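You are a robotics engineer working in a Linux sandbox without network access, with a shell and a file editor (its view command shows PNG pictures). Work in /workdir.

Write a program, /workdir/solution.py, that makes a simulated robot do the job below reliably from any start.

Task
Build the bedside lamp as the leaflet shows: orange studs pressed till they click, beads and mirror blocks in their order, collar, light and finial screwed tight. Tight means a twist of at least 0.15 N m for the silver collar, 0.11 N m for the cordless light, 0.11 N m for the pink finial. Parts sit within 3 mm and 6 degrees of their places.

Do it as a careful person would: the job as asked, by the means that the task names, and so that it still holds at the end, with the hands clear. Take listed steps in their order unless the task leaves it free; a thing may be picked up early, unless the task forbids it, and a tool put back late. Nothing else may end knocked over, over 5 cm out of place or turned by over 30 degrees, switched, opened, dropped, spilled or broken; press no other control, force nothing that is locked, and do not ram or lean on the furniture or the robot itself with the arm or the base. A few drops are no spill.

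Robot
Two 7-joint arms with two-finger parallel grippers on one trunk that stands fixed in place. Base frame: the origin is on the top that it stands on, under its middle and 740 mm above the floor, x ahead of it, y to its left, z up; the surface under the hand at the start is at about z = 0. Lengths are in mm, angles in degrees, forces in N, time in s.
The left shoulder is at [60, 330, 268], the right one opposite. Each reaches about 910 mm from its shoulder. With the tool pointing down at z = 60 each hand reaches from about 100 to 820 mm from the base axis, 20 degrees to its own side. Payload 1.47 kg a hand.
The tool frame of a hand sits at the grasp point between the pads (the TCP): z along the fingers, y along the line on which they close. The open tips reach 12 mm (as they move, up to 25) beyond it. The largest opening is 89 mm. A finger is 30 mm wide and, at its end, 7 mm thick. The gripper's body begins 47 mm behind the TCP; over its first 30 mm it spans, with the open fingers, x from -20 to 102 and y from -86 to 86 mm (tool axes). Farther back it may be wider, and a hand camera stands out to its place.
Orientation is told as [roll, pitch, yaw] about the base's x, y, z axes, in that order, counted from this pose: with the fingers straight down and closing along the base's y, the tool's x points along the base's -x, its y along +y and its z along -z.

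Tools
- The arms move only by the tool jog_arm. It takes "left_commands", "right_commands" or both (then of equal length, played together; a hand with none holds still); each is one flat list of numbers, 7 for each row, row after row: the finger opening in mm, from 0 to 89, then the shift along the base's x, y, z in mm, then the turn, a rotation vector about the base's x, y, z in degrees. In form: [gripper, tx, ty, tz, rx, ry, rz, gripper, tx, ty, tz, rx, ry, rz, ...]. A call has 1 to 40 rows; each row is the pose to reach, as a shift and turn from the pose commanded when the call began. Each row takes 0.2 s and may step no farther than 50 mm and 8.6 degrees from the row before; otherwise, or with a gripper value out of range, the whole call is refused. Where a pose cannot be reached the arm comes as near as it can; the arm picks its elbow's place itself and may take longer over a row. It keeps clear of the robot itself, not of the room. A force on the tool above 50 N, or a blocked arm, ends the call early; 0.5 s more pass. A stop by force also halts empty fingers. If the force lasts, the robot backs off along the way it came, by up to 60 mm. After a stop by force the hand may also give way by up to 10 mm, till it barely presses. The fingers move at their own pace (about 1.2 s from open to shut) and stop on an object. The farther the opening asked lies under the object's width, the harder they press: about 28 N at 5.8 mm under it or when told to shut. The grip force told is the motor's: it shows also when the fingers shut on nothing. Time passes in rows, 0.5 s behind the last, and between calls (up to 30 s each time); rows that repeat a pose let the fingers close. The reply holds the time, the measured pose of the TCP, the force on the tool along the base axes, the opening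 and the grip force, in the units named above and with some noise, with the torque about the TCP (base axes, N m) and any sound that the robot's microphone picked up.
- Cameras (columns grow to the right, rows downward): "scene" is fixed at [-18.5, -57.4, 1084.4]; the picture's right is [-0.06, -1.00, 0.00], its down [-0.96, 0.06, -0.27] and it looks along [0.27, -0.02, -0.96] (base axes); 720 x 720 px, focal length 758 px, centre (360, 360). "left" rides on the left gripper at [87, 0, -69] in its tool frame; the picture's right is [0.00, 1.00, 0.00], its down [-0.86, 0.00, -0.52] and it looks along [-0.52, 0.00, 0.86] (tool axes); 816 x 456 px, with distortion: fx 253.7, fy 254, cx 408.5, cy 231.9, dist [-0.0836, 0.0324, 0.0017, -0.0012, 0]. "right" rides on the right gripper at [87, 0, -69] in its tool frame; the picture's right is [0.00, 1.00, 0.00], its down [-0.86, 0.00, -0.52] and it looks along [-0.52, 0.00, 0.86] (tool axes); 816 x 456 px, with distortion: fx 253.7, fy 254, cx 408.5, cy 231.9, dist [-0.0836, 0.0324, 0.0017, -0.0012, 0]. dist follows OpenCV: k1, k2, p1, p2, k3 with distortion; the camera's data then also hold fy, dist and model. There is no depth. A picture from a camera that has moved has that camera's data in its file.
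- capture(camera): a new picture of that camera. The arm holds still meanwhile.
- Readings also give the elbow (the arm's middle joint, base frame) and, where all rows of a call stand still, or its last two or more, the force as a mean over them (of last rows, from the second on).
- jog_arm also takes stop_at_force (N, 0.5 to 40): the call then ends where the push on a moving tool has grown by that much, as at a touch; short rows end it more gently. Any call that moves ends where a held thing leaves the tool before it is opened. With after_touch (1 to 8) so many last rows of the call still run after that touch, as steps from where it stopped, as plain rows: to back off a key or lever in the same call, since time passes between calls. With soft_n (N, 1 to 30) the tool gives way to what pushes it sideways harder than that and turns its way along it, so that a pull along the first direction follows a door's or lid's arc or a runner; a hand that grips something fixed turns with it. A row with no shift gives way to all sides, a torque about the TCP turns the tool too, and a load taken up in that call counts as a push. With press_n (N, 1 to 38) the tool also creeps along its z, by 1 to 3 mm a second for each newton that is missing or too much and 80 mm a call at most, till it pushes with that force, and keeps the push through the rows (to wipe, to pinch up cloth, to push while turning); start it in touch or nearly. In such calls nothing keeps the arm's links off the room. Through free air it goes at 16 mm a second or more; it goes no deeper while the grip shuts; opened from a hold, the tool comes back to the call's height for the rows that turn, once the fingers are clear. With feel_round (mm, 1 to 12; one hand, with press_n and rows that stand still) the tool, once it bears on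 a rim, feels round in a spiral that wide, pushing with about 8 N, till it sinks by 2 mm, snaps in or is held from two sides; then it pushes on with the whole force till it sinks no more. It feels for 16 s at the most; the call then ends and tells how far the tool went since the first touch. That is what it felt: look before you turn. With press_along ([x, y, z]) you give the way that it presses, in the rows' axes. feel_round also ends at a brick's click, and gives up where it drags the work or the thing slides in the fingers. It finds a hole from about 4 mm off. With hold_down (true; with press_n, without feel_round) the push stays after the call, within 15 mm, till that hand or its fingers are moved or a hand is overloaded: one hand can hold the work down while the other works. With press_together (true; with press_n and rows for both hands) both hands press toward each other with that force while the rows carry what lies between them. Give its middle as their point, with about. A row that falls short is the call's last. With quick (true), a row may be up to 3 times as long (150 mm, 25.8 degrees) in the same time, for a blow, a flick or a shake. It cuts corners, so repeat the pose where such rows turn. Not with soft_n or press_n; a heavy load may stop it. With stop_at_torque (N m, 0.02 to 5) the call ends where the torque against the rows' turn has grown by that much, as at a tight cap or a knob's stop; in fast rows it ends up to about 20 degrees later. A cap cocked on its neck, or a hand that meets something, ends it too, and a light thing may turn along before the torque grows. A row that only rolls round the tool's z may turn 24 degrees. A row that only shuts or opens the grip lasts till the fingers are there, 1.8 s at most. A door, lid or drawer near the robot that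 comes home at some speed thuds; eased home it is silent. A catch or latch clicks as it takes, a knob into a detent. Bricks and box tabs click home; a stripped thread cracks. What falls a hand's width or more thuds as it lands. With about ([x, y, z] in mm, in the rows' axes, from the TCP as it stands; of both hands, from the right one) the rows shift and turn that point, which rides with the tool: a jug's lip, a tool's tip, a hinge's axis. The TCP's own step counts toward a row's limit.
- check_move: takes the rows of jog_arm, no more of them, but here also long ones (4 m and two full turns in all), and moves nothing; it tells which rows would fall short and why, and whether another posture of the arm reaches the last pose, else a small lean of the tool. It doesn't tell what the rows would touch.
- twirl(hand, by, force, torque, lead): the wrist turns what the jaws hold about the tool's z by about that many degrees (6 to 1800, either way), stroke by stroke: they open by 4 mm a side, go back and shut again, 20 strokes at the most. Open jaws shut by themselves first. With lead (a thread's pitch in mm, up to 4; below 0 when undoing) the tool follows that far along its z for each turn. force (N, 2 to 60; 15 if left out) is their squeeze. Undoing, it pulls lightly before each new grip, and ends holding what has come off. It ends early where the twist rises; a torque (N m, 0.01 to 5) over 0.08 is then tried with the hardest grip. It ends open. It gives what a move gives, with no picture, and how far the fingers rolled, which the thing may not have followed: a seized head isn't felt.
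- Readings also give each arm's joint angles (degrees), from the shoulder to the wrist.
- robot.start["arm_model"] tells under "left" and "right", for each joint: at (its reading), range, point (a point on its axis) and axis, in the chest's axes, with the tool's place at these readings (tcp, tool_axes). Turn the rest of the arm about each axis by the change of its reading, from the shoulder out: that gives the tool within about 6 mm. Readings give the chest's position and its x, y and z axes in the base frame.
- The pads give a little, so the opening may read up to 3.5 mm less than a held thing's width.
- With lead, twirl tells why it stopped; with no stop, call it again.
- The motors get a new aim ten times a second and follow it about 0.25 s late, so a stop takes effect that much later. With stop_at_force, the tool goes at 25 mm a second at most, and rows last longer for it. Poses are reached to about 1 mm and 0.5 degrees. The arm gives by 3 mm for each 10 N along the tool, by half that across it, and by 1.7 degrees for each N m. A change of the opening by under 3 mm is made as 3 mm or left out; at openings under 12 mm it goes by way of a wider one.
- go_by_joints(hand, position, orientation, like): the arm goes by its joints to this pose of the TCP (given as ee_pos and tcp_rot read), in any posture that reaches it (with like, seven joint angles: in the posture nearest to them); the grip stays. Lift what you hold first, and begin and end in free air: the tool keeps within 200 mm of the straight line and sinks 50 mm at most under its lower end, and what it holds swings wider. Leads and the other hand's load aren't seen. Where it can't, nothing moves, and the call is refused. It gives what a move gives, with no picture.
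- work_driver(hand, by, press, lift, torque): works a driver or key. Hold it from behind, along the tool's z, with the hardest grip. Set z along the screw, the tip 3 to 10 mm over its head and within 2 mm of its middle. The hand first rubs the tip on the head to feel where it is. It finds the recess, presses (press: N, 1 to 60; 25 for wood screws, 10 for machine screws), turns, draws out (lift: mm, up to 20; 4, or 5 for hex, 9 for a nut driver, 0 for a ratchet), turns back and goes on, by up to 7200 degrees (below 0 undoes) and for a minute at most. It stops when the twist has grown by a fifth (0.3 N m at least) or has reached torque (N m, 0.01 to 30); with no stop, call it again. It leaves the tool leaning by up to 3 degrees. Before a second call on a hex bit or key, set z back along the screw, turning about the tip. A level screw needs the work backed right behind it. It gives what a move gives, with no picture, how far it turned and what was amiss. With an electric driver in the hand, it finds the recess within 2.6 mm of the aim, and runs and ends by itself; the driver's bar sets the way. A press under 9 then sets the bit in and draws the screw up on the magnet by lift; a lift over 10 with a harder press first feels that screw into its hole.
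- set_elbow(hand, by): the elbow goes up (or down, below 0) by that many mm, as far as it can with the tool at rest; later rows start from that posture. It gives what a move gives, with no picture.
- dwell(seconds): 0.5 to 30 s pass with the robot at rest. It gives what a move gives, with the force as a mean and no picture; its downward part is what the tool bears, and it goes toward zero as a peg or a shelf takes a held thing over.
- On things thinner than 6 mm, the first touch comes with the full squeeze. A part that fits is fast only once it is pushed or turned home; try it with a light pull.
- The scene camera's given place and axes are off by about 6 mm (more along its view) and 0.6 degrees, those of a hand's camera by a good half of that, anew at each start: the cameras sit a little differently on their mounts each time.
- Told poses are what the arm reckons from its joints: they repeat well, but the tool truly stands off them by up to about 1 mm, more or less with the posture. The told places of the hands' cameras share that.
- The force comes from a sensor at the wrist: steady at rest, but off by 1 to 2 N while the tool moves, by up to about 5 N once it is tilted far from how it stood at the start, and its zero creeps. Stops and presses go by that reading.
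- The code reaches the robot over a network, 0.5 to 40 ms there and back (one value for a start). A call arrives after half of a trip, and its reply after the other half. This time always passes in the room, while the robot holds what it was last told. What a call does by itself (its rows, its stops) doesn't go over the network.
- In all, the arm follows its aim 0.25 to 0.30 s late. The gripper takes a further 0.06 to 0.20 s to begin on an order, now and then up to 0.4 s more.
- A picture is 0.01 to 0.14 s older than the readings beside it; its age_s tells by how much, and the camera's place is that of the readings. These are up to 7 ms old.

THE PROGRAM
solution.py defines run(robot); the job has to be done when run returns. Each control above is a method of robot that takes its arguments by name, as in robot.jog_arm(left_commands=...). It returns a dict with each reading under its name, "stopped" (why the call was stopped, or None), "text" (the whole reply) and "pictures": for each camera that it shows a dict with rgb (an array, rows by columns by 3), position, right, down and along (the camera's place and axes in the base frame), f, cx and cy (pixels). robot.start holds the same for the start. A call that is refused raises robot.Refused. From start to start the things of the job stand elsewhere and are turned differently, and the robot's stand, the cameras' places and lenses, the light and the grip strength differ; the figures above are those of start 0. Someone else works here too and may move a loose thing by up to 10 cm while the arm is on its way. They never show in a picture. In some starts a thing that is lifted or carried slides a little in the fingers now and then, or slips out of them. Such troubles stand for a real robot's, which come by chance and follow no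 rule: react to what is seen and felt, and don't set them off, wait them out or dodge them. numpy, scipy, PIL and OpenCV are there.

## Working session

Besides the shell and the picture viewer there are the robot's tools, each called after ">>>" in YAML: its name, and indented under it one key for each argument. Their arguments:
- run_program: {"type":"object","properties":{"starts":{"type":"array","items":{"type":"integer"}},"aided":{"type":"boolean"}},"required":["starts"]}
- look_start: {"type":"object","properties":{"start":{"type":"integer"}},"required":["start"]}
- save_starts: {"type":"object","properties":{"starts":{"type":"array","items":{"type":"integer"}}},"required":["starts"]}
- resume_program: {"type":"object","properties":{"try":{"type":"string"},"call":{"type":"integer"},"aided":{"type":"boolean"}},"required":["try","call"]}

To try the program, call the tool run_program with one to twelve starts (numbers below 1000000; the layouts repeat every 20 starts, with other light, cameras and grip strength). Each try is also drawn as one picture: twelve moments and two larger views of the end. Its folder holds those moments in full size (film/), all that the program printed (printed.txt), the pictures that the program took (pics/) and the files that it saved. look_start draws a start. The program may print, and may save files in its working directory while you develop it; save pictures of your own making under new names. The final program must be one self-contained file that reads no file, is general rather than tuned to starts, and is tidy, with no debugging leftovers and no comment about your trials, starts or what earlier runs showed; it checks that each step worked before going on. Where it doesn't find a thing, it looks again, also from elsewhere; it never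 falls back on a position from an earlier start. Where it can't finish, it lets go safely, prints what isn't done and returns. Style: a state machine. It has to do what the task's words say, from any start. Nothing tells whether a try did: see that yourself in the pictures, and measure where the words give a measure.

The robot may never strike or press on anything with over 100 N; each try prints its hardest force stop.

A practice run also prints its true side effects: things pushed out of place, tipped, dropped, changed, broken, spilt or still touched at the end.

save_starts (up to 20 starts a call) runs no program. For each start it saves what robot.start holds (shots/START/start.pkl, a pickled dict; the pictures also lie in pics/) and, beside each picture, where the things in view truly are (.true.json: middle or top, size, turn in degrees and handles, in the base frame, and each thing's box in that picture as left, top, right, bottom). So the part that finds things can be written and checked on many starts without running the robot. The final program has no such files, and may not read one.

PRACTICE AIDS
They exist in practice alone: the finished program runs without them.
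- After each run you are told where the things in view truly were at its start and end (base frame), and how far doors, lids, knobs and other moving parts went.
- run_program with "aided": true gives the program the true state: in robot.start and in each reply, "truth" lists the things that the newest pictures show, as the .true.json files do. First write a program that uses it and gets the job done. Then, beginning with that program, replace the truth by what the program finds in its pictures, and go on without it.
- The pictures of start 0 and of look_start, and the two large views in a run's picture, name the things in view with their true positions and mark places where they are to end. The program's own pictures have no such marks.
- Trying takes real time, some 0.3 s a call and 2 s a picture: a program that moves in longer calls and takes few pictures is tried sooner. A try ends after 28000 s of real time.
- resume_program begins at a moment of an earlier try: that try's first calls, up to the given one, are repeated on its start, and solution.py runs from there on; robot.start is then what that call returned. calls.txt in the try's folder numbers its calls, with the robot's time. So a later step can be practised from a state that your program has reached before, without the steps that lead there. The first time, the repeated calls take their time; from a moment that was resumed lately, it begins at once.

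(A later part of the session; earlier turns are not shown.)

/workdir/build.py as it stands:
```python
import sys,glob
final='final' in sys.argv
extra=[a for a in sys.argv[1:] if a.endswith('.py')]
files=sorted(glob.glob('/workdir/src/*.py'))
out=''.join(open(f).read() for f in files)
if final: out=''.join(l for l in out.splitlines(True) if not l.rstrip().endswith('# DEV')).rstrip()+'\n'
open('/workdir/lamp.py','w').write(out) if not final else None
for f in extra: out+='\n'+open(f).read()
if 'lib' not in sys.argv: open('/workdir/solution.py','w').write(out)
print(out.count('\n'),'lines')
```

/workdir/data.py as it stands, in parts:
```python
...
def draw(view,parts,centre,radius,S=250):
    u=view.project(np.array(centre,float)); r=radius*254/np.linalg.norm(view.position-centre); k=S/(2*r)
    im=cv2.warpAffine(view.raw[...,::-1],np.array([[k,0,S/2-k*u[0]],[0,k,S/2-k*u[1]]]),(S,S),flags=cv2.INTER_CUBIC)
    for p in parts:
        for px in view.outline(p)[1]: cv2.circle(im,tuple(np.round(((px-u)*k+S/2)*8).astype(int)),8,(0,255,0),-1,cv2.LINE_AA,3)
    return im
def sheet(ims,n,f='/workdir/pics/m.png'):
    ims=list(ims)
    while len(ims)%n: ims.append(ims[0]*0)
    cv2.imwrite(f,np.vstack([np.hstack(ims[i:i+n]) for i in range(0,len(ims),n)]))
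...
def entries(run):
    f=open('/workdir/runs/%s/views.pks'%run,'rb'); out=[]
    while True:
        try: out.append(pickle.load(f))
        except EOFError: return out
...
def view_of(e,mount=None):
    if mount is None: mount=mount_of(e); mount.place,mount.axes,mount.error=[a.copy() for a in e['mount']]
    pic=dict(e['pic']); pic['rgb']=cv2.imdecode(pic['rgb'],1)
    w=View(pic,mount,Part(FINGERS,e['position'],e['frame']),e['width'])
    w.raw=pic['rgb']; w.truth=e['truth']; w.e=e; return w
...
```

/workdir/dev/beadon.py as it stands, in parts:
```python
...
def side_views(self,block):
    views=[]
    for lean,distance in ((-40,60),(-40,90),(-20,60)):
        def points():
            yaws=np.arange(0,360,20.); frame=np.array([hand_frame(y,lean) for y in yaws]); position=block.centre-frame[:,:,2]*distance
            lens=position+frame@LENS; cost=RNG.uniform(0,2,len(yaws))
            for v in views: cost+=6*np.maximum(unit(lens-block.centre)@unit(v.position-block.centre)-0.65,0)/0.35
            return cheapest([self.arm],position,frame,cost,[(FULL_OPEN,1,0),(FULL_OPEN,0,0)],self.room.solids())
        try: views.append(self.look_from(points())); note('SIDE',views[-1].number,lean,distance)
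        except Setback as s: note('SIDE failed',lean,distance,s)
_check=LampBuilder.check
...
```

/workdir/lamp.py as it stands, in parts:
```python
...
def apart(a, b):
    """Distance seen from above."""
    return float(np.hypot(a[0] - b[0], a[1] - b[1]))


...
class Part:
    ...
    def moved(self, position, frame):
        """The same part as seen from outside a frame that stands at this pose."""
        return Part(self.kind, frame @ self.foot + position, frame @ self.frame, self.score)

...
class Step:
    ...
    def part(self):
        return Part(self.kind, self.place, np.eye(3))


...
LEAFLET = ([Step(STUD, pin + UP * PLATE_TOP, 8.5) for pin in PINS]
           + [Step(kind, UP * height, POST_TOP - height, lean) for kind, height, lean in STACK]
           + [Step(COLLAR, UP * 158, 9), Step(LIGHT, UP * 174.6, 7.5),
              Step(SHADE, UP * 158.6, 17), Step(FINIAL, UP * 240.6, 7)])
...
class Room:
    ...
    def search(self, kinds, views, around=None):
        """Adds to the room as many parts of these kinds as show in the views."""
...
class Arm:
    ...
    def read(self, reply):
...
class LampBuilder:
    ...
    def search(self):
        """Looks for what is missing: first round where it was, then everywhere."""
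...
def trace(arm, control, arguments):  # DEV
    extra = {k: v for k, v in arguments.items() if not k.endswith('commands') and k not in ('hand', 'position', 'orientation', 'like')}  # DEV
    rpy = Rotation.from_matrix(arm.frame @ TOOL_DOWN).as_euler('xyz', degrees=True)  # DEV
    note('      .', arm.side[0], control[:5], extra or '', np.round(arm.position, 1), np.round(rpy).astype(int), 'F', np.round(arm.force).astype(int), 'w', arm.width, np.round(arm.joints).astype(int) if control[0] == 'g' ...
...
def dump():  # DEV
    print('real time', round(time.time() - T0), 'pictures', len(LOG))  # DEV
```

>>> run_program:
  starts: [40,41,43,44,45,46,47,48,49,51,53,57]
  aided: true

```text
start 40: the program ran to its end; ended at 1319 s after 823 calls; force stops 0; side effects: none; picture: runs/025_start40/film.png
truly, at the start (base frame, mm): lamp base middle [392.0, -53.0, 93.0], turned -45.0 degrees; black bead middle [271.0, 321.0, 17.0], turned -154.0 degrees; mirror block middle [439.0, 188.0, 24.0], turned -124.0 degrees; pink bead middle [218.0, -6.0, 17.0], turned 21.0 degrees; mirror block middle [324.0, 130.0, 24.0], turned 0.0 degrees; blue bead middle [183.0, -154.0, 13.0], turned -90.0 degrees; mirror block middle [390.0, 95.0, 24.0], turned 177.0 degrees; black bead middle [403.0, 266.0, 17.0], turned -40.0 degrees; lamp shade middle [391.0, -424.0, 51.0], turned -146.0 degrees; orange gem stud middle [282.0, -274.0, 19.0], turned 90.0 degrees; orange gem stud middle [173.0, 20.0, 9.0], turned 35.0 degrees; orange gem stud middle [296.0, 23.0, 19.0], turned -5.0 degrees; orange gem stud middle [358.0, -184.0, 19.0], turned -32.0 degrees; silver collar middle [217.0, -451.0, 22.0], turned 150.0 degrees; cordless light middle [472.0, -186.0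, 31.0], turned 170.0 degrees; pink finial middle [369.0, 185.0, 21.0], turned -119.0 degrees
truly, at the end (base frame, mm): lamp base middle [392.0, -53.0, 93.0], turned -46.0 degrees; black bead middle [392.0, -53.0, 161.0], turned 31.0 degrees; mirror block middle [393.0, -54.0, 141.0], turned 43.0 degrees; pink bead middle [392.0, -53.0, 79.0], turned 107.0 degrees; mirror block middle [392.0, -53.0, 100.0], turned -20.0 degrees; blue bead middle [393.0, -54.0, 120.0], turned -118.0 degrees; mirror block middle [392.0, -53.0, 59.0], turned -35.0 degrees; black bead middle [392.0, -53.0, 38.0], turned -66.0 degrees; lamp shade middle [391.0, -424.0, 51.0], turned -146.0 degrees; orange gem stud middle [282.0, -274.0, 19.0], turned 90.0 degrees; orange gem stud middle [173.0, 20.0, 9.0], turned 35.0 degrees; orange gem stud middle [296.0, 23.0, 19.0], turned -5.0 degrees; orange gem stud middle [358.0, -184.0, 19.0], turned -32.0 degrees; silver collar middle [217.0, -451.0, 22.0], turned 150.0 degrees; cordless light middle [472.0, -186.0, 31.0], turned 162.0 degrees; pink finial middle [369.0, 185.0, 21.0], turned -119.0 degrees
Step 6: the mirror block has slid in the fingers.
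Step 7: the black bead has slid in the fingers.
The lamp is built.
real time 5609 pictures 91

start 41: the program ran to its end; ended at 1223 s after 718 calls; force stops 0; side effects: none; picture: runs/025_start41/film.png
truly, at the start (base frame, mm): lamp base middle [366.0, 56.0, 93.0], turned -92.0 degrees; black bead middle [70.0, 59.0, 7.0], turned 153.0 degrees; mirror block middle [290.0, 403.0, 24.0], turned -88.0 degrees; pink bead middle [160.0, 227.0, 17.0], turned 61.0 degrees; mirror block middle [304.0, 334.0, 24.0], turned -14.0 degrees; blue bead middle [190.0, -26.0, 17.0], turned -1.0 degrees; mirror block middle [345.0, 138.0, 24.0], turned -178.0 degrees; black bead middle [347.0, 233.0, 17.0], turned 3.0 degrees; lamp shade middle [317.0, -318.0, 51.0], turned 129.0 degrees; orange gem stud middle [207.0, -149.0, 19.0], turned 32.0 degrees; orange gem stud middle [155.0, -181.0, 19.0], turned 21.0 degrees; orange gem stud middle [194.0, 38.0, 19.0], turned -131.0 degrees; orange gem stud middle [352.0, -103.0, 19.0], turned 15.0 degrees; silver collar middle [442.0, -152.0, 22.0], turned 115.0 degrees; cordless light middle [428.0, -40.0, 31.0], turned -106.0 degrees; pink finial middle [294.0, 248.0, 21.0], turned 21.0 degrees
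truly, at the end (base frame, mm): lamp base middle [366.0, 56.0, 93.0], turned -92.0 degrees; black bead middle [366.0, 56.0, 161.0], turned 90.0 degrees; mirror block middle [366.0, 56.0, 141.0], turned -117.0 degrees; pink bead middle [366.0, 56.0, 79.0], turned 64.0 degrees; mirror block middle [366.0, 56.0, 100.0], turned -141.0 degrees; blue bead middle [366.0, 56.0, 120.0], turned 27.0 degrees; mirror block middle [366.0, 56.0, 59.0], turned 98.0 degrees; black bead middle [367.0, 57.0, 38.0], turned -4.0 degrees; lamp shade middle [317.0, -318.0, 51.0], turned 129.0 degrees; orange gem stud middle [207.0, -149.0, 19.0], turned 32.0 degrees; orange gem stud middle [155.0, -181.0, 19.0], turned 21.0 degrees; orange gem stud middle [194.0, 38.0, 19.0], turned -131.0 degrees; orange gem stud middle [352.0, -103.0, 19.0], turned 15.0 degrees; silver collar middle [442.0, -152.0, 22.0], turned 115.0 degrees; cordless light middle [428.0, -40.0, 31.0], turned -106.0 degrees; pink finial middle [294.0, 248.0, 21.0], turned 21.0 degrees
The lamp is built.
real time 5795 pictures 71

start 43: the program ran to its end; ended at 1330 s after 775 calls; force stops 0; side effects: none; picture: runs/025_start43/film.png
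truly, at the start (base frame, mm): lamp base middle [393.0, 17.0, 93.0], turned 12.0 degrees; black bead middle [55.0, 74.0, 7.0], turned 170.0 degrees; mirror block middle [407.0, 354.0, 24.0], turned -69.0 degrees; pink bead middle [201.0, 31.0, 17.0], turned -9.0 degrees; mirror block middle [493.0, 190.0, 24.0], turned 60.0 degrees; blue bead middle [218.0, 112.0, 17.0], turned 67.0 degrees; mirror block middle [310.0, 156.0, 24.0], turned 99.0 degrees; black bead middle [458.0, 275.0, 17.0], turned 116.0 degrees; lamp shade middle [242.0, -359.0, 51.0], turned -8.0 degrees; orange gem stud middle [161.0, -256.0, 9.0], turned 12.0 degrees; orange gem stud middle [241.0, -71.0, 19.0], turned 75.0 degrees; orange gem stud middle [168.0, -116.0, 8.0], turned -59.0 degrees; orange gem stud middle [412.0, -152.0, 19.0], turned -91.0 degrees; silver collar middle [375.0, -110.0, 22.0], turned 81.0 degrees; cordless light middle [472.0, -124.0, 31.0], turned 70.0 degrees; pink finial middle [485.0, -14.0, 21.0], turned 136.0 degrees
truly, at the end (base frame, mm): lamp base middle [393.0, 17.0, 93.0], turned 12.0 degrees; black bead middle [392.0, 17.0, 161.0], turned 79.0 degrees; mirror block middle [393.0, 17.0, 141.0], turned -176.0 degrees; pink bead middle [393.0, 17.0, 79.0], turned -24.0 degrees; mirror block middle [393.0, 17.0, 100.0], turned -89.0 degrees; blue bead middle [393.0, 17.0, 120.0], turned -1.0 degrees; mirror block middle [393.0, 17.0, 59.0], turned 21.0 degrees; black bead middle [393.0, 18.0, 38.0], turned 49.0 degrees; lamp shade middle [242.0, -359.0, 51.0], turned -8.0 degrees; orange gem stud middle [412.0, -152.0, 19.0], turned -91.0 degrees; silver collar middle [375.0, -110.0, 22.0], turned 81.0 degrees; cordless light middle [472.0,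 -124.0, 31.0], turned 70.0 degrees; pink finial middle [485.0, -14.0, 21.0], turned 136.0 degrees
Step 7: the black bead has slid in the fingers.
The lamp is built.
real time 5810 pictures 77

start 44: the program ran to its end; ended at 1272 s after 757 calls; force stops 0; side effects: none; picture: runs/025_start44/film.png
truly, at the start (base frame, mm): lamp base middle [317.0, -78.0, 93.0], turned 167.0 degrees; black bead middle [238.0, 43.0, 17.0], turned -131.0 degrees; mirror block middle [362.0, 113.0, 24.0], turned -27.0 degrees; pink bead middle [98.0, -77.0, 7.0], turned -10.0 degrees; mirror block middle [312.0, 22.0, 24.0], turned 38.0 degrees; blue bead middle [92.0, 127.0, 7.0], turned 54.0 degrees; mirror block middle [438.0, -125.0, 24.0], turned -108.0 degrees; black bead middle [423.0, -37.0, 17.0], turned 29.0 degrees; lamp shade middle [369.0, -432.0, 51.0], turned -140.0 degrees; orange gem stud middle [122.0, -137.0, 9.0], turned 13.0 degrees; orange gem stud middle [142.0, -11.0, 19.0], turned 24.0 degrees; orange gem stud middle [163.0, -109.0, 19.0], turned 37.0 degrees; orange gem stud middle [372.0, -277.0, 19.0], turned 34.0 degrees; silver collar middle [370.0, -186.0, 22.0], turned -133.0 degrees; cordless light middle [429.0, -193.0, 31.0], turned 7.0 degrees; pink finial middle [344.0, 219.0, 21.0], turned -153.0 degrees
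truly, at the end (base frame, mm): lamp base middle [317.0, -78.0, 93.0], turned 167.0 degrees; black bead middle [316.0, -78.0, 161.0], turned 34.0 degrees; mirror block middle [316.0, -78.0, 141.0], turned -35.0 degrees; pink bead middle [317.0, -79.0, 79.0], turned -35.0 degrees; mirror block middle [316.0, -78.0, 59.0], turned -128.0 degrees; blue bead middle [316.0, -79.0, 120.0], turned 62.0 degrees; mirror block middle [317.0, -78.0, 100.0], turned 76.0 degrees; black bead middle [317.0, -78.0, 38.0], turned -26.0 degrees; lamp shade middle [369.0, -432.0, 51.0], turned -140.0 degrees; orange gem stud middle [122.0, -137.0, 9.0], turned 13.0 degrees; orange gem stud middle [142.0, -11.0, 19.0], turned 24.0 degrees; orange gem stud middle [163.0, -109.0, 19.0], turned 37.0 degrees; orange gem stud middle [372.0, -277.0, 19.0], turned 34.0 degrees; silver collar middle [370.0, -186.0, 22.0], turned -133.0 degrees; cordless light middle [429.0, -193.0, 31.0], turned 7.0 degrees; pink finial middle [344.0, 219.0, 21.0], turned -153.0 degrees
Step 7: the black bead has slid in the fingers.
The lamp is built.
real time 5771 pictures 81

start 45: the program ran to its end; ended at 1282 s after 747 calls; force stops 0; side effects: none; picture: runs/025_start45/film.png
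truly, at the start (base frame, mm): lamp base middle [323.0, 43.0, 93.0], turned -175.0 degrees; black bead middle [112.0, 90.0, 7.0], turned 75.0 degrees; mirror block middle [469.0, 47.0, 24.0], turned 77.0 degrees; pink bead middle [254.0, 369.0, 17.0], turned 57.0 degrees; mirror block middle [339.0, 174.0, 24.0], turned -43.0 degrees; blue bead middle [273.0, 220.0, 17.0], turned 74.0 degrees; mirror block middle [480.0, 228.0, 24.0], turned 117.0 degrees; black bead middle [473.0, 294.0, 17.0], turned -26.0 degrees; lamp shade middle [361.0, -241.0, 51.0], turned -97.0 degrees; orange gem stud middle [249.0, 121.0, 19.0], turned -154.0 degrees; orange gem stud middle [174.0, -182.0, 9.0], turned 46.0 degrees; orange gem stud middle [195.0, -137.0, 19.0], turned 45.0 degrees; orange gem stud middle [439.0, -142.0, 19.0], turned -158.0 degrees; silver collar middle [454.0, -96.0, 22.0], turned -68.0 degrees; cordless light middle [334.0, -359.0, 31.0], turned 128.0 degrees; pink finial middle [408.0, 301.0, 21.0], turned 54.0 degrees
truly, at the end (base frame, mm): lamp base middle [322.0, 42.0, 93.0], turned -177.0 degrees; black bead middle [322.0, 42.0, 38.0], turned 128.0 degrees; mirror block middle [322.0, 42.0, 100.0], turned 82.0 degrees; pink bead middle [322.0, 42.0, 79.0], turned 128.0 degrees; mirror block middle [322.0, 42.0, 59.0], turned -47.0 degrees; blue bead middle [322.0, 42.0, 120.0], turned 55.0 degrees; mirror block middle [323.0, 42.0, 141.0], turned -113.0 degrees; black bead middle [322.0, 42.0, 161.0], turned -70.0 degrees; lamp shade middle [361.0, -241.0, 51.0], turned -97.0 degrees; orange gem stud middle [249.0, 121.0, 19.0], turned -154.0 degrees; orange gem stud middle [174.0, -182.0, 9.0], turned 46.0 degrees; orange gem stud middle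 [195.0, -137.0, 19.0], turned 45.0 degrees; orange gem stud middle [439.0, -142.0, 19.0], turned -158.0 degrees; silver collar middle [454.0, -96.0, 22.0], turned -68.0 degrees; cordless light middle [334.0, -359.0, 31.0], turned 128.0 degrees; pink finial middle [408.0, 301.0, 21.0], turned 54.0 degrees
The lamp is built.
real time 5738 pictures 71

start 46: the program ran to its end; ended at 1231 s after 760 calls; force stops 0; side effects: none; picture: runs/025_start46/film.png
truly, at the start (base frame, mm): lamp base middle [265.0, -105.0, 93.0], turned -90.0 degrees; black bead middle [217.0, 2.0, 17.0], turned -147.0 degrees; mirror block middle [367.0, 30.0, 24.0], turned 13.0 degrees; mirror block middle [381.0, -104.0, 24.0], turned 151.0 degrees; mirror block middle [395.0, -173.0, 24.0], turned -177.0 degrees; black bead middle [351.0, 179.0, 17.0], turned 157.0 degrees; lamp shade middle [345.0, -385.0, 51.0], turned -90.0 degrees; orange gem stud middle [229.0, -383.0, 19.0], turned -24.0 degrees; orange gem stud middle [250.0, -343.0, 19.0], turned 101.0 degrees; orange gem stud middle [149.0, -267.0, 19.0], turned -6.0 degrees; orange gem stud middle [172.0, -453.0, 19.0], turned 6.0 degrees; silver collar middle [267.0, -480.0, 22.0], turned 143.0 degrees; cordless light middle [309.0, -261.0, 31.0], turned 14.0 degrees; pink finial middle [318.0, -184.0, 21.0], turned -149.0 degrees; leaflet middle [580.0, -135.0, 133.0], turned -90.0 degrees; grey project board middle [305.0, -105.0, 13.0], turned -90.0 degrees
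truly, at the end (base frame, mm): lamp base middle [265.0, -105.0, 93.0], turned -90.0 degrees; black bead middle [265.0, -104.0, 38.0], turned -139.0 degrees; mirror block middle [265.0, -106.0, 100.0], turned 37.0 degrees; pink bead middle [265.0, -104.0, 79.0], turned -39.0 degrees; mirror block middle [265.0, -104.0, 59.0], turned -81.0 degrees; blue bead middle [265.0, -105.0, 120.0], turned -152.0 degrees; mirror block middle [266.0, -105.0, 141.0], turned 180.0 degrees; black bead middle [265.0, -105.0, 161.0], turned 108.0 degrees; lamp shade middle [345.0, -385.0, 51.0], turned -90.0 degrees; orange gem stud middle [229.0, -383.0, 19.0], turned -24.0 degrees; orange gem stud middle [250.0, -343.0, 19.0], turned 101.0 degrees; orange gem stud middle [149.0, -267.0, 19.0], turned -6.0 degrees; orange gem stud middle [172.0, -453.0, 19.0], turned 6.0 degrees; silver collar middle [267.0, -480.0, 22.0], turned 143.0 degrees; cordless light middle [309.0, -261.0, 31.0], turned 14.0 degrees; pink finial middle [318.0, -184.0, 21.0], turned -149.0 degrees
The lamp is built.
real time 5651 pictures 75

start 47: the program ran to its end; ended at 1330 s after 785 calls; force stops 0; side effects: none; picture: runs/025_start47/film.png
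truly, at the start (base frame, mm): lamp base middle [378.0, 78.0, 93.0], turned -56.0 degrees; black bead middle [219.0, 272.0, 17.0], turned -124.0 degrees; mirror block middle [357.0, 371.0, 24.0], turned 28.0 degrees; pink bead middle [206.0, 341.0, 17.0], turned -166.0 degrees; mirror block middle [402.0, 424.0, 24.0], turned -56.0 degrees; blue bead middle [119.0, 120.0, 7.0], turned -163.0 degrees; mirror block middle [373.0, 239.0, 24.0], turned -103.0 degrees; black bead middle [345.0, 306.0, 17.0], turned -25.0 degrees; lamp shade middle [450.0, -261.0, 51.0], turned -110.0 degrees; orange gem stud middle [284.0, 39.0, 19.0], turned -140.0 degrees; orange gem stud middle [309.0, -31.0, 19.0], turned 9.0 degrees; orange gem stud middle [303.0, -129.0, 19.0], turned 81.0 degrees; orange gem stud middle [273.0, -311.0, 19.0], turned -40.0 degrees; silver collar middle [322.0, -285.0, 22.0], turned 152.0 degrees; cordless light middle [481.0, -63.0, 31.0], turned -101.0 degrees; pink finial middle [500.0, 338.0, 21.0], turned 104.0 degrees
truly, at the end (base frame, mm): lamp base middle [378.0, 78.0, 93.0], turned -56.0 degrees; black bead middle [379.0, 78.0, 38.0], turned 165.0 degrees; mirror block middle [378.0, 78.0, 100.0], turned -31.0 degrees; pink bead middle [378.0, 78.0, 79.0], turned -72.0 degrees; mirror block middle [378.0, 79.0, 141.0], turned -136.0 degrees; blue bead middle [378.0, 79.0, 120.0], turned -123.0 degrees; mirror block middle [378.0, 78.0, 59.0], turned -146.0 degrees; black bead middle [378.0, 78.0, 161.0], turned -59.0 degrees; lamp shade middle [450.0, -261.0, 51.0], turned -110.0 degrees; orange gem stud middle [284.0, 39.0, 19.0], turned -140.0 degrees; orange gem stud middle [309.0, -31.0, 19.0], turned 9.0 degrees; orange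 gem stud middle [303.0, -129.0, 19.0], turned 81.0 degrees; orange gem stud middle [273.0, -311.0, 19.0], turned -40.0 degrees; silver collar middle [322.0, -285.0, 22.0], turned 152.0 degrees; cordless light middle [473.0, -61.0, 29.0], turned 168.0 degrees; pink finial middle [500.0, 338.0, 21.0], turned 104.0 degrees
The lamp is built.
real time 5682 pictures 75

start 48: the program ran to its end; ended at 1206 s after 733 calls; force stops 0; side effects: none; picture: runs/025_start48/film.png
truly, at the start (base frame, mm): lamp base middle [409.0, -20.0, 93.0], turned 44.0 degrees; black bead middle [93.0, 90.0, 7.0], turned 153.0 degrees; mirror block middle [374.0, 133.0, 24.0], turned 64.0 degrees; pink bead middle [266.0, 284.0, 17.0], turned -139.0 degrees; mirror block middle [335.0, 195.0, 24.0], turned -88.0 degrees; blue bead middle [237.0, -6.0, 17.0], turned 117.0 degrees; mirror block middle [384.0, 209.0, 24.0], turned -11.0 degrees; black bead middle [337.0, 253.0, 17.0], turned 86.0 degrees; lamp shade middle [362.0, -406.0, 51.0], turned -148.0 degrees; orange gem stud middle [152.0, 57.0, 9.0], turned -100.0 degrees; orange gem stud middle [173.0, -311.0, 9.0], turned -62.0 degrees; orange gem stud middle [157.0, -96.0, 9.0], turned 149.0 degrees; orange gem stud middle [243.0, -483.0, 19.0], turned -42.0 degrees; silver collar middle [491.0, -308.0, 22.0], turned 119.0 degrees; cordless light middle [382.0, -249.0, 31.0], turned 161.0 degrees; pink finial middle [475.0, -153.0, 21.0], turned 116.0 degrees
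truly, at the end (base frame, mm): lamp base middle [408.0, -19.0, 93.0], turned 45.0 degrees; black bead middle [408.0, -19.0, 161.0], turned 122.0 degrees; mirror block middle [408.0, -19.0, 59.0], turned 134.0 degrees; pink bead middle [408.0, -19.0, 79.0], turned -66.0 degrees; mirror block middle [408.0, -19.0, 100.0], turned 141.0 degrees; blue bead middle [409.0, -19.0, 120.0], turned 162.0 degrees; mirror block middle [409.0, -19.0, 141.0], turned -52.0 degrees; black bead middle [408.0, -19.0, 38.0], turned 71.0 degrees; lamp shade middle [362.0, -406.0, 51.0], turned -148.0 degrees; orange gem stud middle [152.0, 57.0, 9.0], turned -100.0 degrees; orange gem stud middle [173.0, -311.0, 9.0], turned -62.0 degrees; orange gem stud middle [157.0, -96.0, 9.0], turned 149.0 degrees; orange gem stud middle [243.0, -483.0, 19.0], turned -42.0 degrees; silver collar middle [491.0, -308.0, 22.0], turned 119.0 degrees; cordless light middle [382.0, -249.0, 31.0], turned 161.0 degrees; pink finial middle [475.0, -153.0, 21.0], turned 116.0 degrees
Step 4: the mirror block is not where it was.
The lamp is built.
real time 5702 pictures 77

start 49: the program ran to its end; ended at 1290 s after 780 calls; force stops 0; side effects: none; picture: runs/025_start49/film.png
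truly, at the start (base frame, mm): lamp base middle [310.0, -77.0, 93.0], turned -90.0 degrees; black bead middle [200.0, -141.0, 17.0], turned 142.0 degrees; mirror block middle [385.0, 165.0, 24.0], turned -58.0 degrees; pink bead middle [193.0, 1.0, 17.0], turned 158.0 degrees; mirror block middle [393.0, 43.0, 24.0], turned -119.0 degrees; blue bead middle [247.0, 289.0, 17.0], turned 132.0 degrees; mirror block middle [338.0, 7.0, 24.0], turned 35.0 degrees; black bead middle [447.0, 112.0, 17.0], turned 150.0 degrees; lamp shade middle [390.0, -452.0, 51.0], turned 55.0 degrees; orange gem stud middle [242.0, 27.0, 19.0], turned 143.0 degrees; orange gem stud middle [298.0, -156.0, 19.0], turned -48.0 degrees; orange gem stud middle [171.0, -297.0, 9.0], turned -157.0 degrees; orange gem stud middle [447.0, -322.0, 19.0], turned -62.0 degrees; silver collar middle [371.0, -224.0, 22.0], turned 171.0 degrees; cordless light middle [448.0, -190.0, 31.0], turned 49.0 degrees; pink finial middle [440.0, -137.0, 21.0], turned -176.0 degrees
truly, at the end (base frame, mm): lamp base middle [310.0, -78.0, 93.0], turned -90.0 degrees; black bead middle [310.0, -78.0, 161.0], turned 143.0 degrees; mirror block middle [310.0, -78.0, 141.0], turned -50.0 degrees; pink bead middle [310.0, -77.0, 79.0], turned 123.0 degrees; mirror block middle [311.0, -77.0, 100.0], turned -172.0 degrees; blue bead middle [311.0, -77.0, 120.0], turned -172.0 degrees; mirror block middle [310.0, -78.0, 59.0], turned -89.0 degrees; black bead middle [310.0, -78.0, 38.0], turned 122.0 degrees; lamp shade middle [390.0, -452.0, 51.0], turned 55.0 degrees; orange gem stud middle [242.0, 27.0, 19.0], turned 143.0 degrees; orange gem stud middle [298.0, -156.0, 19.0], turned -48.0 degrees; orange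 gem stud middle [171.0, -297.0, 9.0], turned -157.0 degrees; orange gem stud middle [447.0, -322.0, 19.0], turned -62.0 degrees; silver collar middle [371.0, -224.0, 22.0], turned 171.0 degrees; cordless light middle [442.0, -185.0, 29.0], turned 138.0 degrees; pink finial middle [440.0, -137.0, 21.0], turned -176.0 degrees
The lamp is built.
real time 5658 pictures 75

start 51: the program ran to its end; ended at 1368 s after 884 calls; force stops 0; side effects: none; picture: runs/025_start51/film.png
truly, at the start (base frame, mm): lamp base middle [314.0, 32.0, 93.0], turned 88.0 degrees; black bead middle [249.0, 349.0, 17.0], turned 116.0 degrees; mirror block middle [394.0, 334.0, 24.0], turned -148.0 degrees; pink bead middle [180.0, 189.0, 13.0], turned -101.0 degrees; mirror block middle [397.0, 236.0, 24.0], turned 46.0 degrees; blue bead middle [86.0, 192.0, 7.0], turned -118.0 degrees; mirror block middle [401.0, -34.0, 24.0], turned -180.0 degrees; black bead middle [471.0, 88.0, 17.0], turned -59.0 degrees; lamp shade middle [416.0, -370.0, 51.0], turned 4.0 degrees; orange gem stud middle [173.0, -225.0, 9.0], turned 2.0 degrees; orange gem stud middle [219.0, 13.0, 19.0], turned -104.0 degrees; orange gem stud middle [157.0, -29.0, 9.0], turned -64.0 degrees; orange gem stud middle [497.0, -224.0, 19.0], turned 115.0 degrees; silver collar middle [377.0, -170.0, 22.0], turned -135.0 degrees; cordless light middle [444.0, -92.0, 31.0], turned 118.0 degrees; pink finial middle [394.0, 102.0, 21.0], turned -4.0 degrees
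truly, at the end (base frame, mm): lamp base middle [314.0, 32.0, 93.0], turned 88.0 degrees; black bead middle [314.0, 33.0, 161.0], turned 145.0 degrees; mirror block middle [314.0, 33.0, 100.0], turned 128.0 degrees; pink bead middle [314.0, 33.0, 79.0], turned -102.0 degrees; mirror block middle [314.0, 32.0, 141.0], turned 38.0 degrees; blue bead middle [314.0, 32.0, 120.0], turned -101.0 degrees; mirror block middle [314.0, 32.0, 59.0], turned 80.0 degrees; black bead middle [314.0, 32.0, 38.0], turned -73.0 degrees; lamp shade middle [416.0, -370.0, 51.0], turned 4.0 degrees; orange gem stud middle [173.0, -225.0, 9.0], turned 2.0 degrees; orange gem stud middle [219.0, 13.0, 19.0], turned -104.0 degrees; orange gem stud middle [157.0, -29.0, 9.0], turned -64.0 degrees; orange gem stud middle [497.0, -224.0, 19.0], turned 115.0 degrees; silver collar middle [377.0, -170.0, 22.0], turned -135.0 degrees; cordless light middle [444.0, -92.0, 31.0], turned 118.0 degrees; pink finial middle [394.0, 102.0, 21.0], turned -4.0 degrees
Step 4: the mirror block is not where it was.
Step 6: the mirror block has slid in the fingers.
Step 7: the black bead slipped out of the fingers.
The lamp is built.
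real time 5653 pictures 97

start 53: the program ran to its end; ended at 1247 s after 733 calls; force stops 0; side effects: none; picture: runs/025_start53/film.png
truly, at the start (base frame, mm): lamp base middle [315.0, 91.0, 93.0], turned 119.0 degrees; black bead middle [193.0, 395.0, 17.0], turned -30.0 degrees; mirror block middle [483.0, 253.0, 24.0], turned 12.0 degrees; pink bead middle [291.0, 368.0, 17.0], turned -171.0 degrees; mirror block middle [465.0, 152.0, 24.0], turned -63.0 degrees; blue bead middle [205.0, 273.0, 17.0], turned -48.0 degrees; mirror block middle [464.0, -6.0, 24.0], turned 135.0 degrees; black bead middle [320.0, 193.0, 17.0], turned -153.0 degrees; lamp shade middle [395.0, -311.0, 51.0], turned -74.0 degrees; orange gem stud middle [182.0, -224.0, 19.0], turned 17.0 degrees; orange gem stud middle [221.0, 42.0, 19.0], turned -19.0 degrees; orange gem stud middle [262.0, -236.0, 19.0], turned -63.0 degrees; orange gem stud middle [234.0, -345.0, 19.0], turned 101.0 degrees; silver collar middle [324.0, -181.0, 22.0], turned 138.0 degrees; cordless light middle [459.0, -101.0, 31.0], turned -18.0 degrees; pink finial middle [411.0, 306.0, 21.0], turned 180.0 degrees
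truly, at the end (base frame, mm): lamp base middle [316.0, 92.0, 93.0], turned 119.0 degrees; black bead middle [316.0, 91.0, 161.0], turned -113.0 degrees; mirror block middle [316.0, 92.0, 141.0], turned 95.0 degrees; pink bead middle [316.0, 91.0, 79.0], turned 135.0 degrees; mirror block middle [316.0, 92.0, 59.0], turned 96.0 degrees; blue bead middle [316.0, 92.0, 120.0], turned -68.0 degrees; mirror block middle [316.0, 92.0, 100.0], turned -47.0 degrees; black bead middle [316.0, 92.0, 38.0], turned -116.0 degrees; lamp shade middle [395.0, -311.0, 51.0], turned -74.0 degrees; orange gem stud middle [182.0, -224.0, 19.0], turned 17.0 degrees; orange gem stud middle [221.0, 42.0, 19.0], turned -19.0 degrees; orange gem stud middle [262.0, -236.0, 19.0], turned -63.0 degrees; orange gem stud middle [234.0, -345.0, 19.0], turned 101.0 degrees; silver collar middle [324.0, -181.0, 22.0], turned 138.0 degrees; cordless light middle [459.0, -101.0, 31.0], turned -18.0 degrees; pink finial middle [411.0, 306.0, 21.0], turned 180.0 degrees
The lamp is built.
real time 5621 pictures 79

start 57: the program ran to its end; ended at 1317 s after 779 calls; force stops 0; side effects: none; picture: runs/025_start57/film.png
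truly, at the start (base frame, mm): lamp base middle [438.0, 51.0, 93.0], turned 109.0 degrees; black bead middle [254.0, 236.0, 17.0], turned 30.0 degrees; mirror block middle [331.0, 97.0, 24.0], turned 29.0 degrees; pink bead middle [240.0, 354.0, 17.0], turned 40.0 degrees; mirror block middle [475.0, 162.0, 24.0], turned -135.0 degrees; blue bead middle [178.0, 212.0, 14.0], turned 58.0 degrees; mirror block middle [426.0, 302.0, 24.0], turned -34.0 degrees; black bead middle [354.0, 162.0, 17.0], turned 62.0 degrees; lamp shade middle [336.0, -373.0, 51.0], turned -74.0 degrees; orange gem stud middle [154.0, 128.0, 9.0], turned -14.0 degrees; orange gem stud middle [195.0, -224.0, 19.0], turned -122.0 degrees; orange gem stud middle [175.0, -154.0, 9.0], turned 166.0 degrees; orange gem stud middle [350.0, -101.0, 19.0], turned -128.0 degrees; silver collar middle [493.0, -231.0, 22.0], turned 159.0 degrees; cordless light middle [339.0, -172.0, 31.0], turned -31.0 degrees; pink finial middle [344.0, 301.0, 21.0], turned -2.0 degrees
truly, at the end (base frame, mm): lamp base middle [439.0, 51.0, 93.0], turned 109.0 degrees; black bead middle [439.0, 51.0, 161.0], turned -25.0 degrees; mirror block middle [438.0, 52.0, 59.0], turned -161.0 degrees; pink bead middle [438.0, 52.0, 79.0], turned 110.0 degrees; mirror block middle [439.0, 52.0, 100.0], turned -46.0 degrees; blue bead middle [439.0, 52.0, 120.0], turned -59.0 degrees; mirror block middle [439.0, 52.0, 141.0], turned -7.0 degrees; black bead middle [439.0, 52.0, 38.0], turned 84.0 degrees; lamp shade middle [336.0, -373.0, 51.0], turned -74.0 degrees; orange gem stud middle [154.0, 128.0, 9.0], turned -14.0 degrees; orange gem stud middle [195.0, -224.0, 19.0], turned -122.0 degrees; orange gem stud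 middle [175.0, -154.0, 9.0], turned 166.0 degrees; orange gem stud middle [350.0, -101.0, 19.0], turned -128.0 degrees; silver collar middle [493.0, -231.0, 22.0], turned 159.0 degrees; cordless light middle [344.0, -166.0, 29.0], turned 49.0 degrees; pink finial middle [344.0, 301.0, 21.0], turned -2.0 degrees
The lamp is built.
real time 5729 pictures 75
```

```bash
cd /workdir; python3 build.py final >/dev/null; cat > dev/trials25.py <<'EOF'
import glob,re,collections,numpy as np
R=collections.defaultdict(list)
for run in sorted(glob.glob('runs/025_*')):
    for l in open(run+'/trace.txt'):
        if l.startswith('TRIAL'):
            w=l.split(); m=re.search(r'yaw0 (\S+) spin (\S+) release (\S+) (.*)',l)
            R[w[1],w[2],'feel' if 'F' in m[4] else 'plain'].append((float(m[2]),float(m[3]),w[3],m[4].strip(),run[-2:]))
for k in sorted(R):
    r=R[k]; s=np.abs([x[0] for x in r]); e=np.abs([x[1] for x in r])
    print(k,len(r),'bad',sum(x[2]=='BAD' for x in r),'nan',np.isnan(s).sum(),'spin>2:',(s>2).sum(),'>5:',(s>5).sum(),'release>2',(e>2).sum())
    for x in r:
        if abs(x[0])>2 or abs(x[1])>2 or x[2]=='BAD': print('    ',x)
EOF
python3 dev/trials25.py; grep -h "TRIAL 6 X" runs/025_start40/trace.txt | cut -c1-150 | head -20
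```

```text
('4', 'A', 'feel') 31 bad 0 nan 0 spin>2: 0 >5: 0 release>2 0
('4', 'A', 'plain') 6 bad 0 nan 0 spin>2: 0 >5: 0 release>2 0
('4', 'X', 'feel') 47 bad 0 nan 0 spin>2: 0 >5: 0 release>2 0
('4', 'X', 'plain') 12 bad 0 nan 0 spin>2: 0 >5: 0 release>2 0
('6', 'A', 'feel') 105 bad 0 nan 0 spin>2: 1 >5: 0 release>2 0
     (-4.0, 0.0, 'OK', 'd10.2 F-1.9(16s)', '46')
('6', 'A', 'plain') 12 bad 0 nan 0 spin>2: 0 >5: 0 release>2 0
('6', 'X', 'feel') 166 bad 0 nan 0 spin>2: 0 >5: 0 release>2 0
('6', 'X', 'plain') 21 bad 0 nan 0 spin>2: 0 >5: 0 release>2 0
TRIAL 6 X OK off [-1.2 -2.4] yaw0 44.0 spin 0.0 release 0.0 d21.7 F9.7(9s) d9.7 F4.3(15s) d-0.5 
TRIAL 6 X OK off [1.2 2.3] yaw0 44.0 spin 0.0 release 0.0 d22.4 F4.7(14s) d0.3 
TRIAL 6 X OK off [ 0.2 -1.2] yaw0 44.0 spin 0.0 release 0.0 d0.3 
TRIAL 6 X OK off [0.7 2. ] yaw0 44.0 spin 0.0 release 0.0 d22.6 F4.3(16s) d0.4 
TRIAL 6 X OK off [ 1.1 -1. ] yaw0 44.0 spin 0.0 release 0.0 d21.0 F5.3(14s) d-0.7 
TRIAL 6 X OK off [-0.2 -0.8] yaw0 44.0 spin 0.0 release 0.0 d0.3 
TRIAL 6 X OK off [-1.   2.1] yaw0 44.0 spin 0.0 release 0.0 d22.4 F4.3(14s) d0.5 
TRIAL 6 X OK off [1.3 2. ] yaw0 44.0 spin 0.0 release 0.0 d21.8 F4.1(14s) d0.5 
TRIAL 6 X OK off [ 0.1 -0.1] yaw0 44.0 spin 0.0 release 0.0 d10.2 F4.4(15s) d0.2 
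TRIAL 6 X OK off [-0.2  1.3] yaw0 44.0 spin 0.0 release 0.0 d10.5 F4.5(13s) d0.5 
TRIAL 6 X OK off [-1.3 -0.8] yaw0 44.0 spin 0.0 release 0.0 d10.3 F5.0(14s) d-0.0 
TRIAL 6 X OK off [-0.4  0.3] yaw0 43.0 spin 0.0 release 0.0 d-0.1 
TRIAL 6 X OK off [-1.2 -0.7] yaw0 43.0 spin 0.0 release 0.0 d0.2 
```

```bash
cd /workdir; export OMP_NUM_THREADS=1; python3 build.py lib >/dev/null; cat > dev/ev.py <<'EOF'
import sys; sys.path.insert(0,'/workdir')
from data import *
for run,ns in (('024_start131',(94,95,104,105,110)),('018_start45',(77,78,87,88,93)),('024_start133',(95,96)),('024_start137',(90,91))):
    E=entries(run)
    for n in ns:
        e=E[n]; b=e['base'][1]
        print(run,n,e['tag'],e['position'].round(1),' | '.join('%s %s y%.0f t%.0f'%(t['name'][:6],np.round(np.array(t['centre'])-[b[0],b[1],0],1),t['yaw'],t['tilt']) for t in sorted(e['truth'],key=lambda t:t['centre'][2]) if apart(np.array(t['centre'],float),b)<10 and t['centre'][2]>50))
EOF
python3 dev/ev.py; python3 build.py final; grep -A22 "STATE carry 10 " runs/024_start131/trace.txt | cut -c1-330; grep -A22 "STATE carry 6 " runs/018_start45/trace.txt | cut -c1-330
```

```text
024_start131 94 carry [314.6  31.6 233.6] mirror [-0.4  0.7 59. ] y88 t0 | pink b [ 0.6  0.7 79. ] y-102 t0 | lamp b [-0.4 -0.3 93. ] y88 t0 | mirror [  0.6  -0.3 100. ] y-2 t0 | blue b [ -0.4  -0.3 120. ] y-105 t0 | mirror [ -0.4  -1.3 221. ] y88 t0
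024_start131 95 check [314.1  34.5 232.1] mirror [-0.1 -0.8 59. ] y88 t0 | pink b [ 0.9 -0.8 79. ] y-102 t0 | lamp b [-0.1 -1.8 93. ] y88 t0 | mirror [  0.9  -1.8 100. ] y-2 t0 | blue b [ -0.1  -1.8 120. ] y-105 t0 | mirror [ -0.1  -0.8 141. ] y87 t0
024_start131 104 carry [313.4  32.6 233.5] mirror [ 0.   0.3 59. ] y88 t0 | pink b [ 1.   0.3 79. ] y-102 t0 | lamp b [ 0.  -0.7 93. ] y88 t0 | mirror [  1.   -0.7 100. ] y-2 t0 | blue b [  0.   -0.7 120. ] y-105 t0 | mirror [  0.    0.3 141. ] y87 t0 | black  [  0.   -0.7 213. ] y46 t0
024_start131 105 check [315.3  33.  232.4] mirror [ 0.1 -2.  59. ] y88 t0 | pink b [ 0.1 -1.  79. ] y-102 t0 | lamp b [ 0.1 -2.  93. ] y88 t0 | mirror [  0.1  -2.  100. ] y-1 t0 | blue b [  1.1  -2.  120. ] y-94 t0 | mirror [  0.1  -2.  141. ] y133 t0 | black  [  1.1  -1.  161. ] y45 t0
024_start131 110 carry [312.7  35.3 235.7] mirror [ 0.3 -2.  59. ] y88 t0 | pink b [ 0.3 -1.  79. ] y-102 t0 | lamp b [ 0.3 -2.  93. ] y88 t0 | mirror [  0.3  -2.  100. ] y-1 t0 | blue b [  1.3  -2.  120. ] y-94 t0 | mirror [  0.3  -2.  141. ] y133 t0 | black  [  1.3  -1.  161. ] y45 t0 | silver [ -1.7   1.  219. ] y-107 t0
018_start45 77 check [321.8  43.3 233.1] mirror [ 0.9  0.8 59. ] y-89 t0 | lamp b [-0.1 -0.2 93. ] y-175 t0
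018_start45 78 check [333.   43.8 236.6] mirror [-0.2  0.3 59. ] y-84 t0 | lamp b [-0.2 -0.7 93. ] y-175 t0
018_start45 87 carry [321.3  41.7 234.6] mirror [ 0.1  1.1 59. ] y-84 t0 | lamp b [ 0.1  0.1 93. ] y-175 t0 | pink b [  0.1  -0.9 214. ] y-49 t0
018_start45 88 check [322.   42.7 232.3] mirror [-0.6 -0.1 59. ] y-138 t0 | pink b [-0.6 -0.1 80. ] y-57 t0 | lamp b [-0.6 -0.1 93. ] y-175 t0
018_start45 93 carry [322.8  42.2 233.2] mirror [-0.7 -0.7 59. ] y-138 t0 | pink b [-0.7 -0.7 80. ] y-57 t0 | lamp b [-0.7 -0.7 93. ] y-175 t0 | mirror [  0.3  -0.7 220. ] y94 t0
024_start133 95 carry [314.7  89.5 232.9] mirror [-0.1  0.4 59. ] y118 t0 | pink b [-0.1 -0.6 79. ] y133 t0 | lamp b [-0.1 -0.6 93. ] y119 t0 | mirror [ -0.1   0.4 100. ] y-61 t0 | blue b [ -1.1  -1.6 213. ] y-63 t0
024_start133 96 check [315.1  90.6 232.3] mirror [ 0.1 -0.3 59. ] y118 t0 | pink b [ 0.1 -0.3 79. ] y136 t0 | lamp b [ 0.1 -0.3 93. ] y119 t0 | mirror [  0.1   0.7 100. ] y-52 t0 | blue b [  0.1   0.7 120. ] y-67 t0
024_start137 90 carry [436.3  49.7 234. ] mirror [ 0.6  1.2 59. ] y-161 t0 | pink b [ 0.6  0.2 79. ] y-10 t0 | lamp b [ 0.6  0.2 93. ] y109 t0 | mirror [ -0.4   0.2 100. ] y-161 t0 | blue b [ -0.4   0.2 213. ] y-67 t0
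024_start137 91 check [437.1  48.8 232.5] mirror [ 0.9  0.6 59. ] y-161 t0 | pink b [ 0.9 -0.4 79. ] y-10 t0 | lamp b [ 0.9 -0.4 93. ] y109 t0 | mirror [ -0.1  -0.4 100. ] y-156 t0 | blue b [ -0.1  -0.4 120. ] y-58 t0
1878 lines
STATE carry 10 sb 0 t 2654 836
      . l go_by  [313.4  32.6 233.5] [  0   0 112] F [0 0 0] w 30.4 [ 48 -15   1 132   0  63 -18]   
    in hand #104 black bead score 0.28 -> 0.47 seen [-0.4 -0.6] true [ 0.6 -0.7  0.9] tilt (0, 0)
    lamp #104 lamp base [313.9  34.   10. ] tilt 0 yaw -2 score 0.40 [-0.   1.3 -0. ] 1 err [-0.1  2.   0.5] true tilt 0 yaw 88.0 [10.0, 177.0]
      . l jog_a {'stop_at_force': 8} [315.3  35.  210.6] [  0   0 112] F [0 0 0] w 30.4    
STATE slide_on 10 sb 0 t 2670 840
      . l jog_a {'stop_at_force': 4} [315.6  34.4 202.9] [  0   0 112] F [0 0 1] w 30.4  row 8 (left hand): the force on the tool changed by as much as was asked; the commanded pose now lies on the row's line  
      . l jog_a {'press_n': 8, 'feel_round': 4, 'press_along': [0, 0, -1]} [314.8  32.3 181.2] [  0   0 112] F [1 1 5] w 30.4  row 5 (left hand): it sank and bears again, or is held from two sides; the commanded pose is now the measured one  [' [-1.0, -1.5, -21.9]']
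      . l jog_a  [315.1  32.4 182.1] [  0   0 112] F [ 0 -1  0] w 30.4    
    left 1.0 lowest 0.0
STATE let_go 10 sb 0 t 2759 848
      . l jog_a  [315.1  32.4 182.1] [  0   0 112] F [0 0 0] w 45.6    
STATE check 10 sb 0 t 2765 849
      . l jog_a  [315.3  33.  232.4] [  0   0 112] F [0 0 0] w 45.6    
    lamp #105 lamp base [313.7  34.   10. ] tilt 0 yaw -2 score 0.40 [-0.2 -0.   0. ] 1 err [-0.3  2.   0.5] true tilt 0 yaw 88.0 [10.0, 177.0]
    check #105 black bead [313.7  34.  152. ] tilt 0 yaw -3 score 0.52 high -3.0 askew -0.3 err [-1.3  1.  -2.5] true tilt 0 yaw 45.0 [155.0, 168.0]
STATE choose 11 sb 0 t 2770 850
STATE examine 11 sb 0 t 2770 850
      . l go_by  [441.5 365.8 331.8] [  0   0 171] F [0 0 0] w 45.6 [ -6 -18   1 119   0  80 -14]   
      . l go_by  [229.4 629.3 430.1] [   0    0 -130] F [0 0 0] w 45.6 [-62 -22   1 106   1  97 -11]   
      . r go_by  [ 377.3 -169.8  232.1] [   0    0 -160] F [0 0 0] w 41.9 [ 28 -22  -1 138   0  64   7]   
      . r jog_a  [ 377.3 -169.7  148. ] [   0    0 -160] F [0 0 0] w 88.7    
      . r jog_a  [ 376.8 -170.2  232.1] [   0    0 -160] F [ 0 -1  0] w 88.7    
STATE carry 6 sb 0 t 2055 665
      . l go_by  [321.3  41.7 234.6] [  0   0 104] F [1 0 0] w 31.2 [ 48 -16  -1 132   0  63 -28]   
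    in hand #87 pink bead score 0.68 -> 0.64 seen [0. 0.] true [ 0.7 -0.4  0.1] tilt (0, 0)
    lamp #87 lamp base [322.6  42.1  10. ] tilt 0 yaw 4 score 0.46 [ 0.7  0.2 -0. ] err [0.6 0.1 0.5] true tilt 0 yaw -175.0 [10.0, 177.0]
      . l jog_a {'stop_at_force': 8} [322.6  42.8 211.6] [  0   0 104] F [1 0 0] w 31.2    
STATE slide_on 6 sb 0 t 2067 669
      . l jog_a {'stop_at_force': 4} [323.4  42.4 203.2] [  0   0 104] F [0 0 0] w 30.8  row 6 (left hand): the force on the tool changed by as much as was asked; the commanded pose now lies on the row's line  
      . l jog_a {'press_n': 8, 'feel_round': 4} [322.3  42.3 130.4] [ -1   1 104] F [0 1 1] w 30.4  row 5 (left hand): it sank and bears again, or is held from two sides; the commanded pose is now the measured one  [' [-1.1, 0.6, -72.6]']
    left 30.4 lowest 32.0
STATE let_go 6 sb 0 t 2101 677
      . l jog_a  [322.3  42.3 130.4] [ -1   1 104] F [0 0 0] w 45.6    
STATE check 6 sb 0 t 2110 678
      . l jog_a  [322.   42.7 232.3] [ -1   1 104] F [0 0 0] w 45.6    
    lamp #88 lamp base [322.7  42.7  10. ] tilt 0 yaw 4 score 0.46 [0.1 0.6 0. ] err [0.7 0.7 0.5] true tilt 0 yaw -175.0 [10.0, 177.0]
    check #88 pink bead [322.7  42.7  75.3] tilt 0 yaw 4 score 0.39 high 2.3 askew -0.1 err [0.7 0.7 1.8] true tilt 0 yaw -57.0 [73.0, 86.0]
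STATE choose 7 sb 0 t 2116 680
STATE examine 7 sb 0 t 2116 680
      . l go_by  [468.2  47.5 232.2] [  0   0 140] F [0 0 0] w 45.6 [ 38   5  -4 110   0  65  -6]   
      . l jog_a  [469.8  46.7 154. ] [  0   0 140] F [1 1 0] w 88.8    
      . l jog_a  [469.9  46.9 232. ] [  0   0 140] F [1 0 0] w 88.8    
      . l go_by  [507.4 113.9 236. ] [   0  -20 -120] F [0 0 0] w 88.8 [ 21   8  -4 107  21  71  69]   
      . l jog_a  [486.1  76.5 117.8] [   0  -20 -120] F [0 0 0] w 88.8    
    examine #90 mirror block [468.8  47.4  10. ] tilt 0 yaw 77 score 0.48 [(0, 152), (0, 152), (0, 151), (16, 65), (26, 52)] err [-0.2  0.4 -0. ] true tilt 0 yaw 77.0 [10.0, 38.0]
```

```bash
cd /workdir; export OMP_NUM_THREADS=1 OPENBLAS_NUM_THREADS=1; cat > dev/under4.py <<'EOF'
import sys,re; sys.path.insert(0,'/workdir')
from data import *
out=[]
for run in sorted(glob.glob('runs/025*')):
    T=open(run+'/trace.txt').read(); sides={int(m[1]):(int(m[2]),int(m[3])) for m in re.finditer(r'SIDE (\d+) (-\d+) (\d+)',T)}
    print(run,len(sides),T.count('SIDE failed'))
    run=run.split('/')[1]; E=entries(run); B=None; last={}
    for n,e in enumerate(E):
        T=e['truth']; base=[t for t in T if 'base' in t['name']]
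        if base: B=base[0]
        if B is None or e['base'] is None: continue
        for t in T:
            if np.hypot(*(np.array(t['centre'][:2])-B['centre'][:2]))<5:
                for z in (59,100,141):
                    if 'block' in t['name'] and abs(t['centre'][2]-z)<2: last[z]=(t['yaw']-B['yaw']+45)%90-45
        if n in sides or any(n+1==k and n not in sides for k in sides):
            z={3:59,5:100,7:141}[e['built']+(n not in sides)]
            out.append(dict(e,run=run,n=n,z=z,askew=last[z],true_base=B,how=sides.get(n,'check'),all=dict(last)))
pickle.dump(out,open('dev/side.pkl','wb')); print(len(out))
ims=[]
for e in out[:12]+out[24:36]:
    v=view_of(e); b=e['base']; blk=LEAFLET[{59:5,100:7,141:9}[e['z']]].part.moved(b[1],b[2])
    ims.append(draw(v,[],blk.centre,40,230)); cv2.putText(ims[-1],'%s %d'%(e['how'],e['askew']),(3,15),0,.5,(0,255,0))
sheet(ims,4)
EOF
python3 dev/under4.py
```

```text
runs/025_start40 9 0
runs/025_start41 9 0
runs/025_start43 9 0
runs/025_start44 9 0
runs/025_start45 9 0
runs/025_start46 9 0
runs/025_start47 9 0
runs/025_start48 9 0
runs/025_start49 9 0
runs/025_start51 9 0
runs/025_start53 9 0
runs/025_start57 9 0
144
```

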